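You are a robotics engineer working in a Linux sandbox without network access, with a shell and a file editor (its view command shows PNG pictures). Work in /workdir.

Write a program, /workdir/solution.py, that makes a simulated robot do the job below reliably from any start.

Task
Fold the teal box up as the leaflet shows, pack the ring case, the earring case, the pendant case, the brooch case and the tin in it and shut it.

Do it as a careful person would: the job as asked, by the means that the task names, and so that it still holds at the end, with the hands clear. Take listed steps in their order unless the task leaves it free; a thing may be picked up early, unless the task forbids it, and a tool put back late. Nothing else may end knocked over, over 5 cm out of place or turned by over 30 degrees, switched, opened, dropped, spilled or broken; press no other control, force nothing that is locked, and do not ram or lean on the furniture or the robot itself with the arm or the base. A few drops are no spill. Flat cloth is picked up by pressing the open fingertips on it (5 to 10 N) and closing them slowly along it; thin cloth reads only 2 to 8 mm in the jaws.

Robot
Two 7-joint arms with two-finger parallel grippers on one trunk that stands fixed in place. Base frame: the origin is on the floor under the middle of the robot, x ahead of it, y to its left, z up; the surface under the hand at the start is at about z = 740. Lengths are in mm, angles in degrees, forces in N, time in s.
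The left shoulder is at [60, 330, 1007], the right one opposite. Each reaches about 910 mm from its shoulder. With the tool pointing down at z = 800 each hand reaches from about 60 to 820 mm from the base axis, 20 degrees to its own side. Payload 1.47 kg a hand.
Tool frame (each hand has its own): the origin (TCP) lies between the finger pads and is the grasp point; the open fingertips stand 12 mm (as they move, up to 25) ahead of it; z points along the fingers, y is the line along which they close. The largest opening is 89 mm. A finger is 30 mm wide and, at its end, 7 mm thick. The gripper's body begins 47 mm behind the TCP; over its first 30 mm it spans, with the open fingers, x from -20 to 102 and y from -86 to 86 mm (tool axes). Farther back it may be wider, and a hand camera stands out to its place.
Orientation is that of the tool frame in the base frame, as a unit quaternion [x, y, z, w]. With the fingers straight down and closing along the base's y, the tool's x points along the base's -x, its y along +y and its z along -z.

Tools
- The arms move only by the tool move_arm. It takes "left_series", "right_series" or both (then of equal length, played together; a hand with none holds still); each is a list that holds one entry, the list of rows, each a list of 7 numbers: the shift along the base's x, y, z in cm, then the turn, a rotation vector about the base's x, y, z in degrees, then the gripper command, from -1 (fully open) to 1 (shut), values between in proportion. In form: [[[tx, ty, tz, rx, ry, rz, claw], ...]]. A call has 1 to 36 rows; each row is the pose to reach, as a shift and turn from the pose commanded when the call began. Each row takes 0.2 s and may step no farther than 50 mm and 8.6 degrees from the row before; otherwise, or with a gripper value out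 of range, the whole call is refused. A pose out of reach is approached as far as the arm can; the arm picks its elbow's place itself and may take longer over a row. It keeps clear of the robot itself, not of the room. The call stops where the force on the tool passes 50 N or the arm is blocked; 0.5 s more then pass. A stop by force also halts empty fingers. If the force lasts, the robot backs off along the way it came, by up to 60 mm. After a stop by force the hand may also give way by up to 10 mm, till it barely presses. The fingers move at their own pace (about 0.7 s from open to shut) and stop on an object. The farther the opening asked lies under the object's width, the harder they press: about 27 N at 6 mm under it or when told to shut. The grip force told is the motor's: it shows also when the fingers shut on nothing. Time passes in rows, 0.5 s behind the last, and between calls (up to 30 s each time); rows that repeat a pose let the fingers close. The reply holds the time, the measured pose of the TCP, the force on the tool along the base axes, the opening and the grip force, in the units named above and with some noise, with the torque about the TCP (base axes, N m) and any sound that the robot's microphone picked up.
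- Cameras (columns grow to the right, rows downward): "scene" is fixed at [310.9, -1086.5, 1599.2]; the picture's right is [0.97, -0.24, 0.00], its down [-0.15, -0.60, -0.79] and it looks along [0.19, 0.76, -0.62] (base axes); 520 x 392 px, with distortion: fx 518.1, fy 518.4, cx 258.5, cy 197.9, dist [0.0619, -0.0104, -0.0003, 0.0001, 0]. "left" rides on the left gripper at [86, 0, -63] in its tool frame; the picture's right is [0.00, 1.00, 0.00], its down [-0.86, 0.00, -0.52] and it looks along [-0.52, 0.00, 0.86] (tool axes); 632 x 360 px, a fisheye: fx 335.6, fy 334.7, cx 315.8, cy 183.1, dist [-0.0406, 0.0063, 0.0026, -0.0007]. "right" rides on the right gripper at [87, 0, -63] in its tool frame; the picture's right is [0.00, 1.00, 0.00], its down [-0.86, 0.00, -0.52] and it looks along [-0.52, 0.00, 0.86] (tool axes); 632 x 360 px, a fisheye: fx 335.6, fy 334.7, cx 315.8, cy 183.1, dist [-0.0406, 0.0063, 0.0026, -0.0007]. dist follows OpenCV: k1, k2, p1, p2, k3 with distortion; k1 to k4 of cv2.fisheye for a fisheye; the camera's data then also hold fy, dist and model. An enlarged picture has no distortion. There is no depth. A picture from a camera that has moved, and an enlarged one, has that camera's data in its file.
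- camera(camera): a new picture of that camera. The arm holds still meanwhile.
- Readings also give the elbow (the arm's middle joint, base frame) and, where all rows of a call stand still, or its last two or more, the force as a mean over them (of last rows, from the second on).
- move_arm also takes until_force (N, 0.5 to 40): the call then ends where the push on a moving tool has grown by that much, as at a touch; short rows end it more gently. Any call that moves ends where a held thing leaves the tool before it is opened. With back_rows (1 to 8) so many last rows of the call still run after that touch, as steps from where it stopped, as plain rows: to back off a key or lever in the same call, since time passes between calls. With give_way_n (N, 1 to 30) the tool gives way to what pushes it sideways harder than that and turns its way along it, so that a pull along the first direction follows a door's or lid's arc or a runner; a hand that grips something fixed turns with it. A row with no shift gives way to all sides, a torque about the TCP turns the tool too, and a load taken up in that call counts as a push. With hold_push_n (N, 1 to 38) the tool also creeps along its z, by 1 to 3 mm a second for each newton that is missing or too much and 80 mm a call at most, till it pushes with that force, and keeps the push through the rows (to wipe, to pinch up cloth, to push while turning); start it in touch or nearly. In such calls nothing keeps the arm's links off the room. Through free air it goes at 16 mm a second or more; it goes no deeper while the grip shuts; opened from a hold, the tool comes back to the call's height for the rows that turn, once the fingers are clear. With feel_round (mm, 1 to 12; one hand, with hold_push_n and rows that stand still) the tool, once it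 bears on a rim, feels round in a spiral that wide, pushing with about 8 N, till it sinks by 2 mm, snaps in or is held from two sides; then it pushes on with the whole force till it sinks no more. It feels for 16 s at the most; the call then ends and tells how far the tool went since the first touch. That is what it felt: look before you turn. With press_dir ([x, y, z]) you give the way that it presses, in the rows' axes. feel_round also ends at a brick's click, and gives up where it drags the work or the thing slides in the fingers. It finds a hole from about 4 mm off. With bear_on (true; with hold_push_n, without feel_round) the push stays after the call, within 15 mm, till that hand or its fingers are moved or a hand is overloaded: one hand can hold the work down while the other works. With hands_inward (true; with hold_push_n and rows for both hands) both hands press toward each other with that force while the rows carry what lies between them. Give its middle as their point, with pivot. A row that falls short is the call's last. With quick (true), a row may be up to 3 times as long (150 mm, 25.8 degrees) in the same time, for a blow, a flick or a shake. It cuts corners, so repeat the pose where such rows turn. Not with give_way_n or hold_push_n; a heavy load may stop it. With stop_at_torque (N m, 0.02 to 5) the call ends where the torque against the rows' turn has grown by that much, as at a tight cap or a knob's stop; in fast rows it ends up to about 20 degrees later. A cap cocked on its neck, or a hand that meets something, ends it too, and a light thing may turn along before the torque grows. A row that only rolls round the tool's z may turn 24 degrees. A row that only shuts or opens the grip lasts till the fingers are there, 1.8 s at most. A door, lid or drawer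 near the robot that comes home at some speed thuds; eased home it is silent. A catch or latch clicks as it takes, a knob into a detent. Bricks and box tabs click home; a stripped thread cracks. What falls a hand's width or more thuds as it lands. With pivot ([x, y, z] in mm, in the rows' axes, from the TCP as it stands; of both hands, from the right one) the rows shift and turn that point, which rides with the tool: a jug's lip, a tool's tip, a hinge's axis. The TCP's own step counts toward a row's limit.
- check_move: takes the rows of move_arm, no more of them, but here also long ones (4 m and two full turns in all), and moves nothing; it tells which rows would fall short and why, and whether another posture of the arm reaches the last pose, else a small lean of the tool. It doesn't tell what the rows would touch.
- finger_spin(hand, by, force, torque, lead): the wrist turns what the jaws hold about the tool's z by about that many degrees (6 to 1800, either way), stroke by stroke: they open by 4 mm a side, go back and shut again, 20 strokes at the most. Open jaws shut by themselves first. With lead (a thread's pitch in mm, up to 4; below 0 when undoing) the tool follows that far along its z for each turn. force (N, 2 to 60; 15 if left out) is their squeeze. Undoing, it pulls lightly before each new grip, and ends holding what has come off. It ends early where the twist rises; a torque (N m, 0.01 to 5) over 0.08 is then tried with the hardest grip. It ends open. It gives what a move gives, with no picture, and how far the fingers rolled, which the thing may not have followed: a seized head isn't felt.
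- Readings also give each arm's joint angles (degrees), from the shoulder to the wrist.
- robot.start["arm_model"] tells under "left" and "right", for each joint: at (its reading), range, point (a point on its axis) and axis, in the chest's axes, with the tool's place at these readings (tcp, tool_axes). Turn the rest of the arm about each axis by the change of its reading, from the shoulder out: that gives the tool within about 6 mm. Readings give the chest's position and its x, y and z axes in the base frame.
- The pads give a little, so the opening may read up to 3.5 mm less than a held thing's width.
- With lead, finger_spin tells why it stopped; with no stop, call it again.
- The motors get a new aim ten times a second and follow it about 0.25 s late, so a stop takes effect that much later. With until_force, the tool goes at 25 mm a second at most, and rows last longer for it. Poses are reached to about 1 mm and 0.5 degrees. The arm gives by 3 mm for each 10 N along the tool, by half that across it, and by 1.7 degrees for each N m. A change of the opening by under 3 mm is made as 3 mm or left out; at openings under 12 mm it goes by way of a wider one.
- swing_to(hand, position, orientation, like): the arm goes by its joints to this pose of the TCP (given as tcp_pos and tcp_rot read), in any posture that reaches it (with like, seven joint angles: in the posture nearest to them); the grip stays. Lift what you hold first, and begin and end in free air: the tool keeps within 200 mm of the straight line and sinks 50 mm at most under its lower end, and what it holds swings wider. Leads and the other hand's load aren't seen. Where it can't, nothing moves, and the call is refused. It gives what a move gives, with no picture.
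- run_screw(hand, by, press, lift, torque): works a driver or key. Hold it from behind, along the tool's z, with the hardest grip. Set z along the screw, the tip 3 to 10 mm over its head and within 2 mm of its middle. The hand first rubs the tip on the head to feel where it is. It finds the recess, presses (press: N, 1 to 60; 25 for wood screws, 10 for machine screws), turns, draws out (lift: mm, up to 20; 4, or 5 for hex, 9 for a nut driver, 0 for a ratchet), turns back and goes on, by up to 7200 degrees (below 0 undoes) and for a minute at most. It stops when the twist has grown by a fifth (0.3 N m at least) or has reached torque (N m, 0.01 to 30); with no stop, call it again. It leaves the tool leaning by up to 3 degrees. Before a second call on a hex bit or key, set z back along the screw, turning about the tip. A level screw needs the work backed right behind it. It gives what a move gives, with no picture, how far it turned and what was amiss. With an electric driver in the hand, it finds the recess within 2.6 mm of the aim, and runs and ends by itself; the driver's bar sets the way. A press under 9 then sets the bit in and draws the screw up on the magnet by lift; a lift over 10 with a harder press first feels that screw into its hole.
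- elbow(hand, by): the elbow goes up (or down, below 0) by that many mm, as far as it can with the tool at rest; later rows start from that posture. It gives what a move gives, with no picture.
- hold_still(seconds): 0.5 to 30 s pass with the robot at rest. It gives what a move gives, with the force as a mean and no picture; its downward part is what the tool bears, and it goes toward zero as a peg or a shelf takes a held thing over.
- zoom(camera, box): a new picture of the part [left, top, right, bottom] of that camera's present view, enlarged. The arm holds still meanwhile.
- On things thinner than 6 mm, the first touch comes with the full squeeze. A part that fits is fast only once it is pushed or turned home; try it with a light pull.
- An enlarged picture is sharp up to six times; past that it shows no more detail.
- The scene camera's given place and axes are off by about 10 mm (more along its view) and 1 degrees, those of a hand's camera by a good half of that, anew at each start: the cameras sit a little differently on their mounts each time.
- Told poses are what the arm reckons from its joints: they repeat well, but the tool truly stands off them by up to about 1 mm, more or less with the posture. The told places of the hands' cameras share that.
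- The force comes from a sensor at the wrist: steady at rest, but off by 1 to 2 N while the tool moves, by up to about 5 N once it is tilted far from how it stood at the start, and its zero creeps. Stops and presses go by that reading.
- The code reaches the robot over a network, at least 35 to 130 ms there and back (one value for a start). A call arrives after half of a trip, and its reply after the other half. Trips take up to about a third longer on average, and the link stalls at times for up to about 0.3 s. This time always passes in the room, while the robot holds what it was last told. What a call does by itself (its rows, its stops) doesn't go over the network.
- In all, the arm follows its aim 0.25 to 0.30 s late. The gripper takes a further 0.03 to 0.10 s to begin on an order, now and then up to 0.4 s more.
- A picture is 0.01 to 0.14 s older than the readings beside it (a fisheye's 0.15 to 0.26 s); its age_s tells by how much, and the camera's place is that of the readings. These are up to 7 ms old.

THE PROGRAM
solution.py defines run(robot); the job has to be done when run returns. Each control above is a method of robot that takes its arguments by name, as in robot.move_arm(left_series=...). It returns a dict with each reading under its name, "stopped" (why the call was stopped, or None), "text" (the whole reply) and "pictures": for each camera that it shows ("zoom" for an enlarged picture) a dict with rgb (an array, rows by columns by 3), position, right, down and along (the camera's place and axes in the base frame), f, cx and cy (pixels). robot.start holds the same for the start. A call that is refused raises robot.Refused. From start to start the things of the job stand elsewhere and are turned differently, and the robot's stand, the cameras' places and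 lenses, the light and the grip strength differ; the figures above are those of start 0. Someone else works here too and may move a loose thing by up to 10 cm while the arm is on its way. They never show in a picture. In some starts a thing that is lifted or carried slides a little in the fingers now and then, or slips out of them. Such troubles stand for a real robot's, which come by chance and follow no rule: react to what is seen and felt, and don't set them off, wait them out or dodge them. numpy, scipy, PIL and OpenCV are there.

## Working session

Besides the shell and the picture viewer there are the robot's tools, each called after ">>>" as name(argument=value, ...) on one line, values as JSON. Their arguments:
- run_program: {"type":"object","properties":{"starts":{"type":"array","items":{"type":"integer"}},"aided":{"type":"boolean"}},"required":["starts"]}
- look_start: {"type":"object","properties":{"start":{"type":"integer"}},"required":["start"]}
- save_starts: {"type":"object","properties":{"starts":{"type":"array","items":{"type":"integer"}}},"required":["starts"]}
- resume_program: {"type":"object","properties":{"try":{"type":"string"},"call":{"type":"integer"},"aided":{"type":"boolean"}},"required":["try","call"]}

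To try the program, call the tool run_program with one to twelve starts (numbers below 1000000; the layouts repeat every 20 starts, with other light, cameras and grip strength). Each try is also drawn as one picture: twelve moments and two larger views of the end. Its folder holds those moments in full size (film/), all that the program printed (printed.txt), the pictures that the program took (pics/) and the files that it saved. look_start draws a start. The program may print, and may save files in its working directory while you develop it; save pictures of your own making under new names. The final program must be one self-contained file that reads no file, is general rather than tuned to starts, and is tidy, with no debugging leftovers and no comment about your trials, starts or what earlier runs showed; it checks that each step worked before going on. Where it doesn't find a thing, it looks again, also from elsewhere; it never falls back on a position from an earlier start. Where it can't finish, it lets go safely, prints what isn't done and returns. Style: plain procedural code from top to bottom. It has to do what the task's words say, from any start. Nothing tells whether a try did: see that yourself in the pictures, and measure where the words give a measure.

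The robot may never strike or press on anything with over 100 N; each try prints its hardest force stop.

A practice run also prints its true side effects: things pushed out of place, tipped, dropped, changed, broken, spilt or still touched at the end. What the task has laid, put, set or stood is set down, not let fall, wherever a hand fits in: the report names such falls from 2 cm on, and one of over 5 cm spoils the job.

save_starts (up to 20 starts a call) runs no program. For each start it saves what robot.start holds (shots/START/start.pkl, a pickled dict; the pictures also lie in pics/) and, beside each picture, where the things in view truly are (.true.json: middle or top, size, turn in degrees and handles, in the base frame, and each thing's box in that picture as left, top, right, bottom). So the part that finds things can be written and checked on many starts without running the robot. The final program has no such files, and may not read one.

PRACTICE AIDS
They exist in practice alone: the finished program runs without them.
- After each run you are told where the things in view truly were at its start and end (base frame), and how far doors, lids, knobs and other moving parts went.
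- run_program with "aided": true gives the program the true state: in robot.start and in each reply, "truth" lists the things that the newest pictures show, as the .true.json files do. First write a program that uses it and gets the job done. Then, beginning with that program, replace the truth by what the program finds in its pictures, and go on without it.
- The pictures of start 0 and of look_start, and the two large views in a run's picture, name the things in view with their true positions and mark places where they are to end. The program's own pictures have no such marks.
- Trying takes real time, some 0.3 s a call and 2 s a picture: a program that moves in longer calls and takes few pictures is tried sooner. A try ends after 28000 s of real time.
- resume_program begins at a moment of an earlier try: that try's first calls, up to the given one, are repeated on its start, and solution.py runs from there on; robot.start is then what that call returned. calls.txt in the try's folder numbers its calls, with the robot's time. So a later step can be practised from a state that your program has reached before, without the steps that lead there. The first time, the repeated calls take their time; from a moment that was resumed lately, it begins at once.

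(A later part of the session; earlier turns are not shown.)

View /workdir/dev/slip_120_1.png

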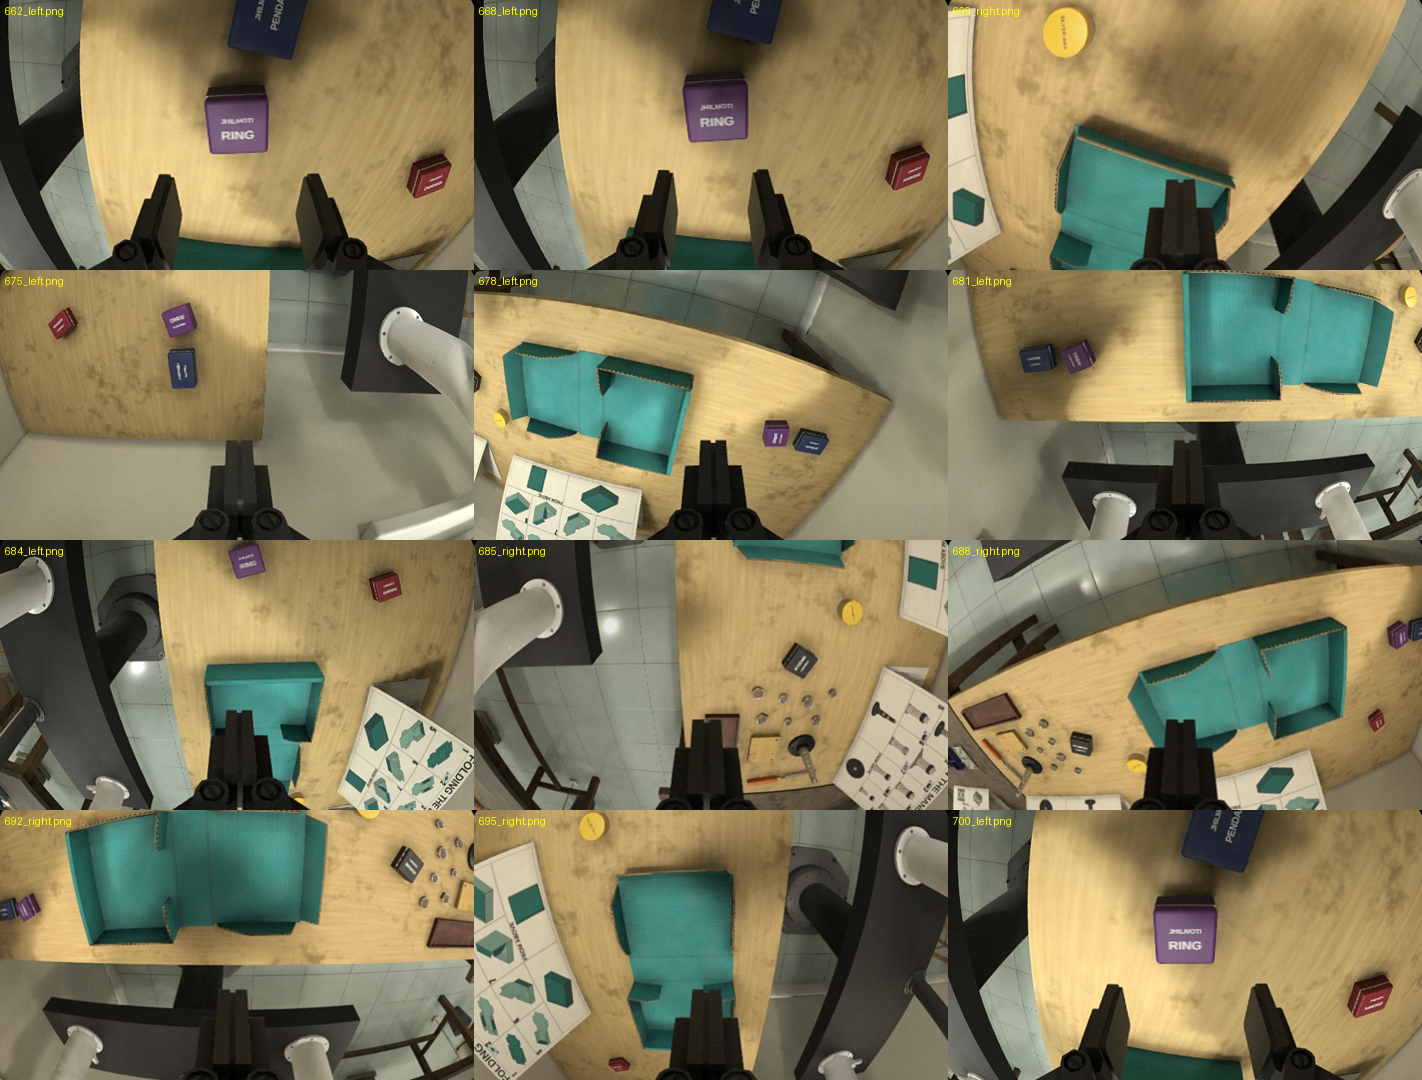

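View /workdir/dev/slip_120_2.png

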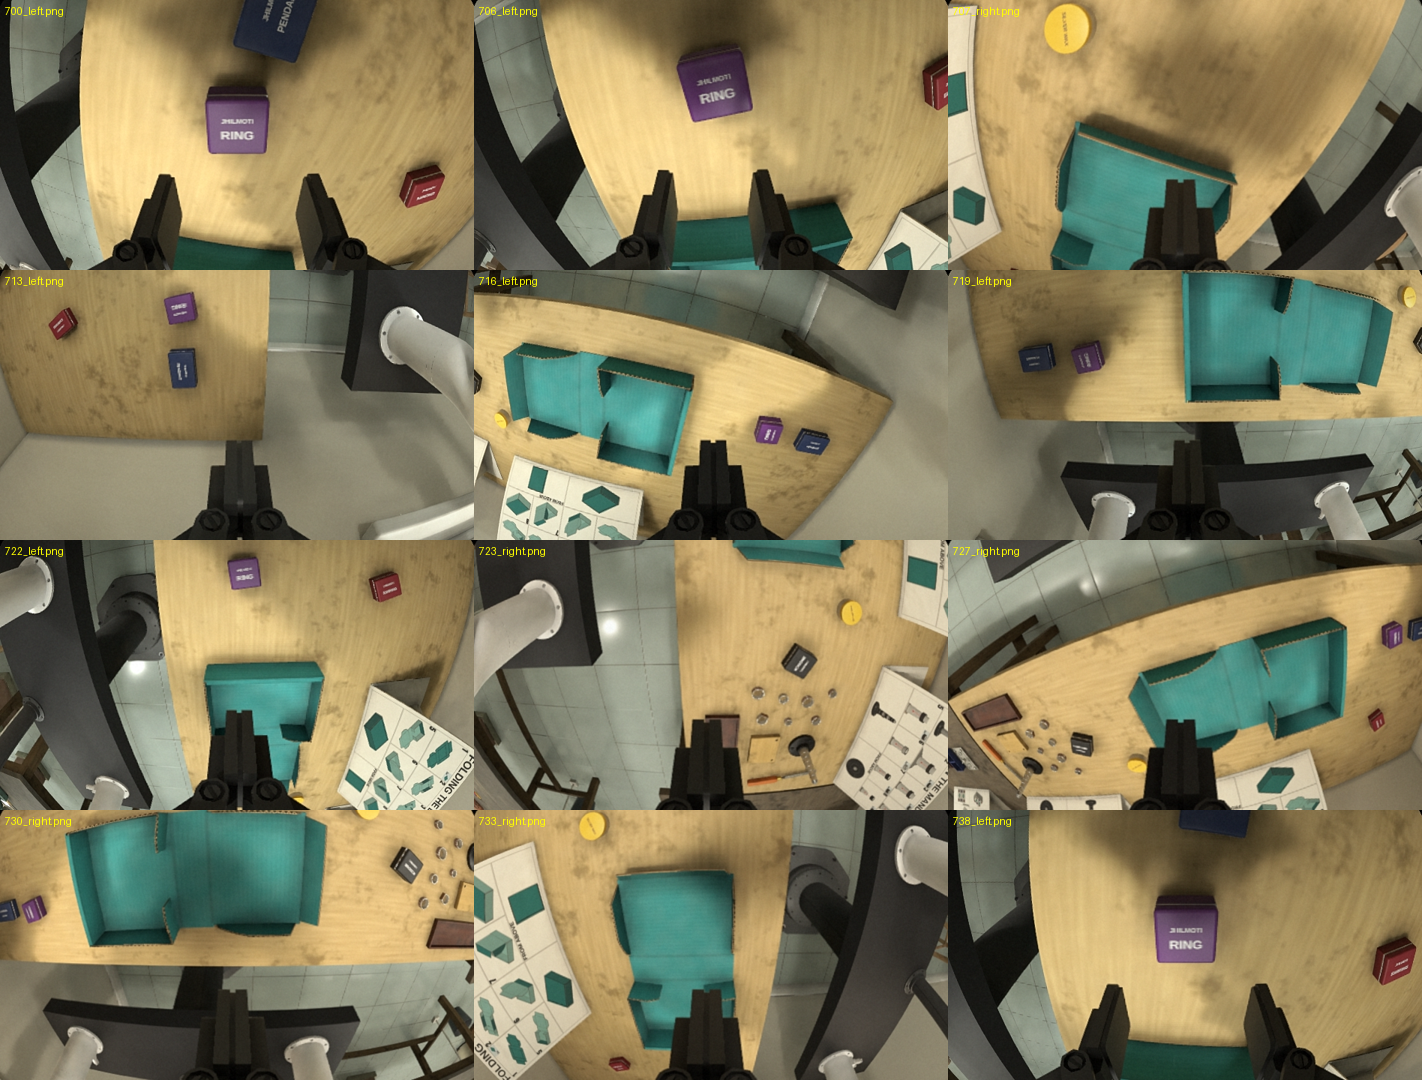

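View /workdir/dev/slip_227_1.png

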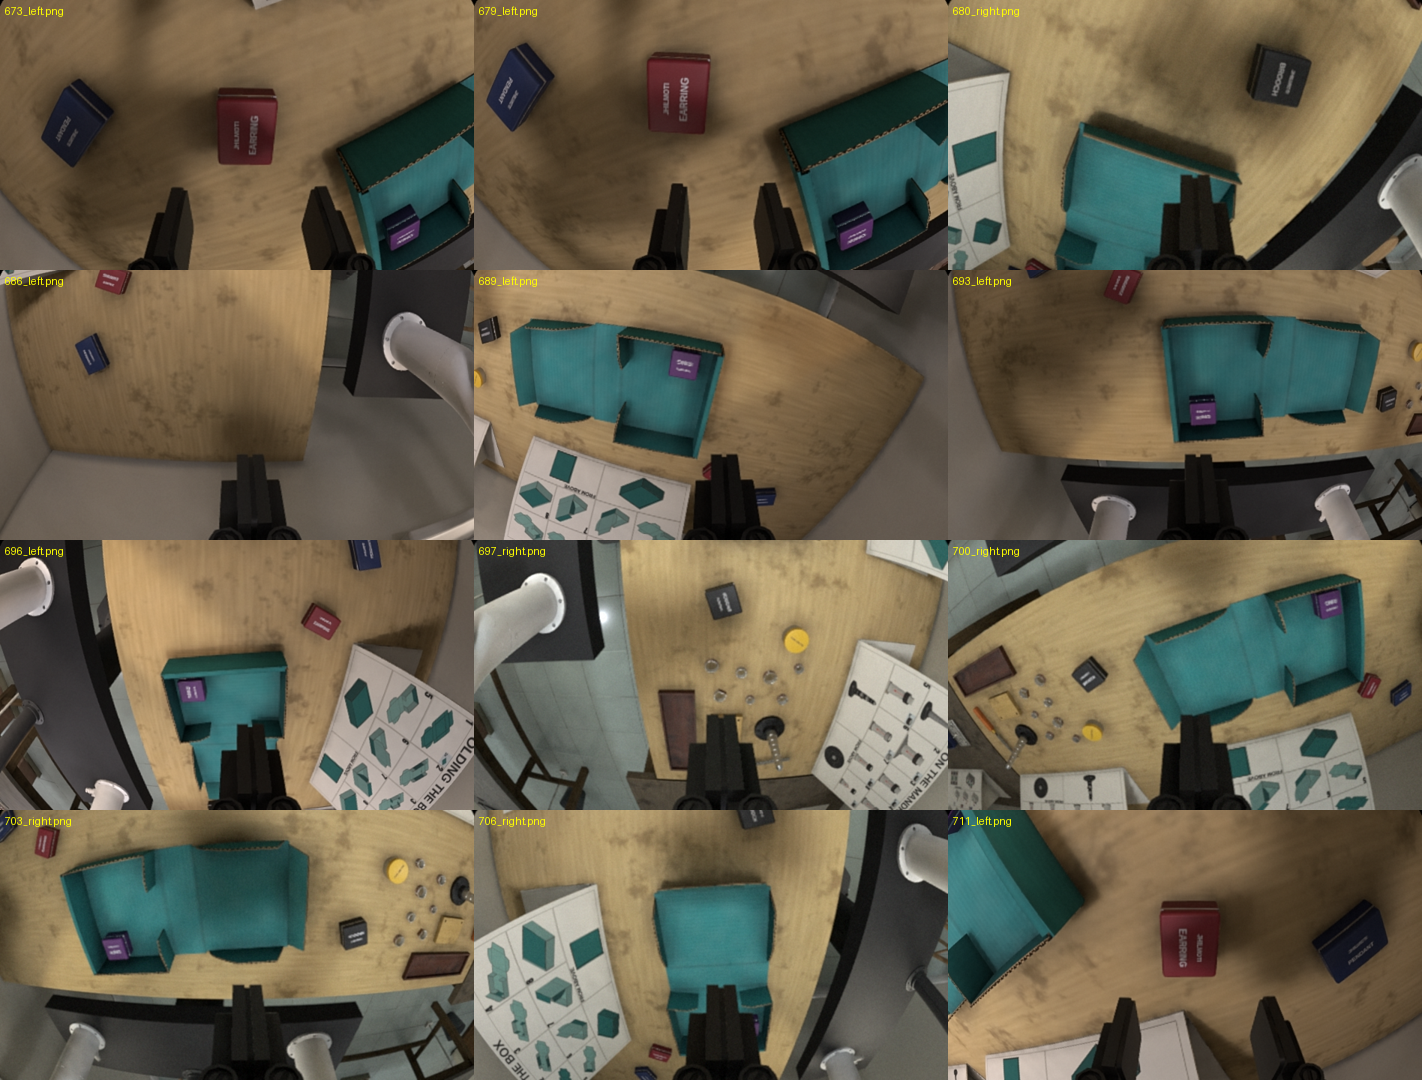

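View /workdir/dev/slip_409_1.png

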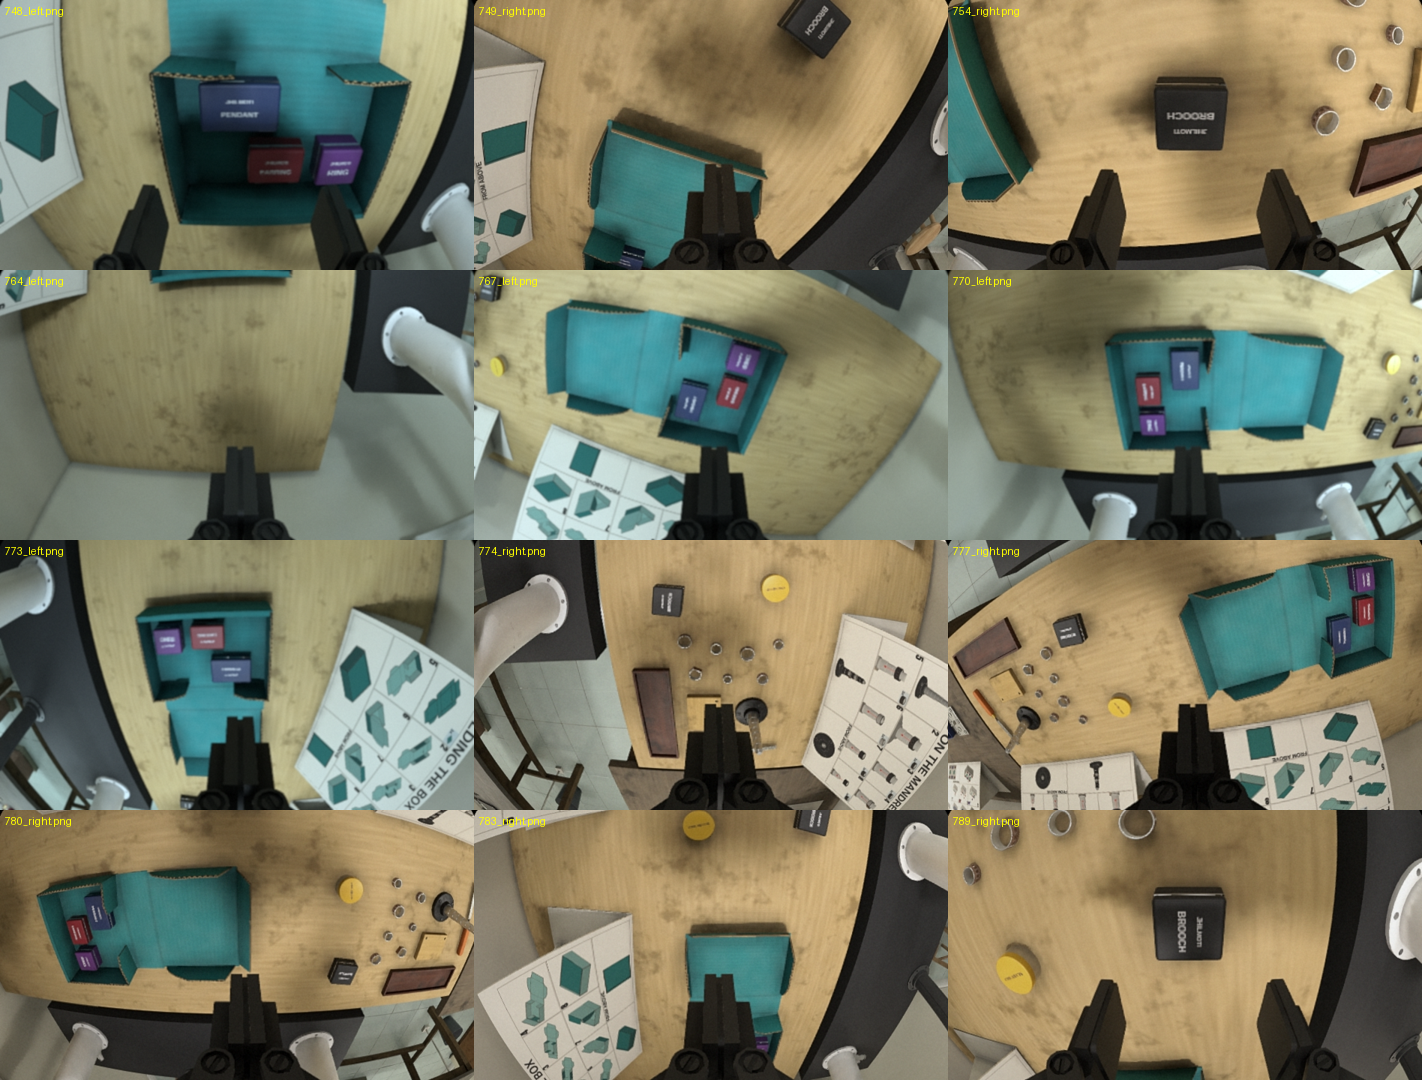

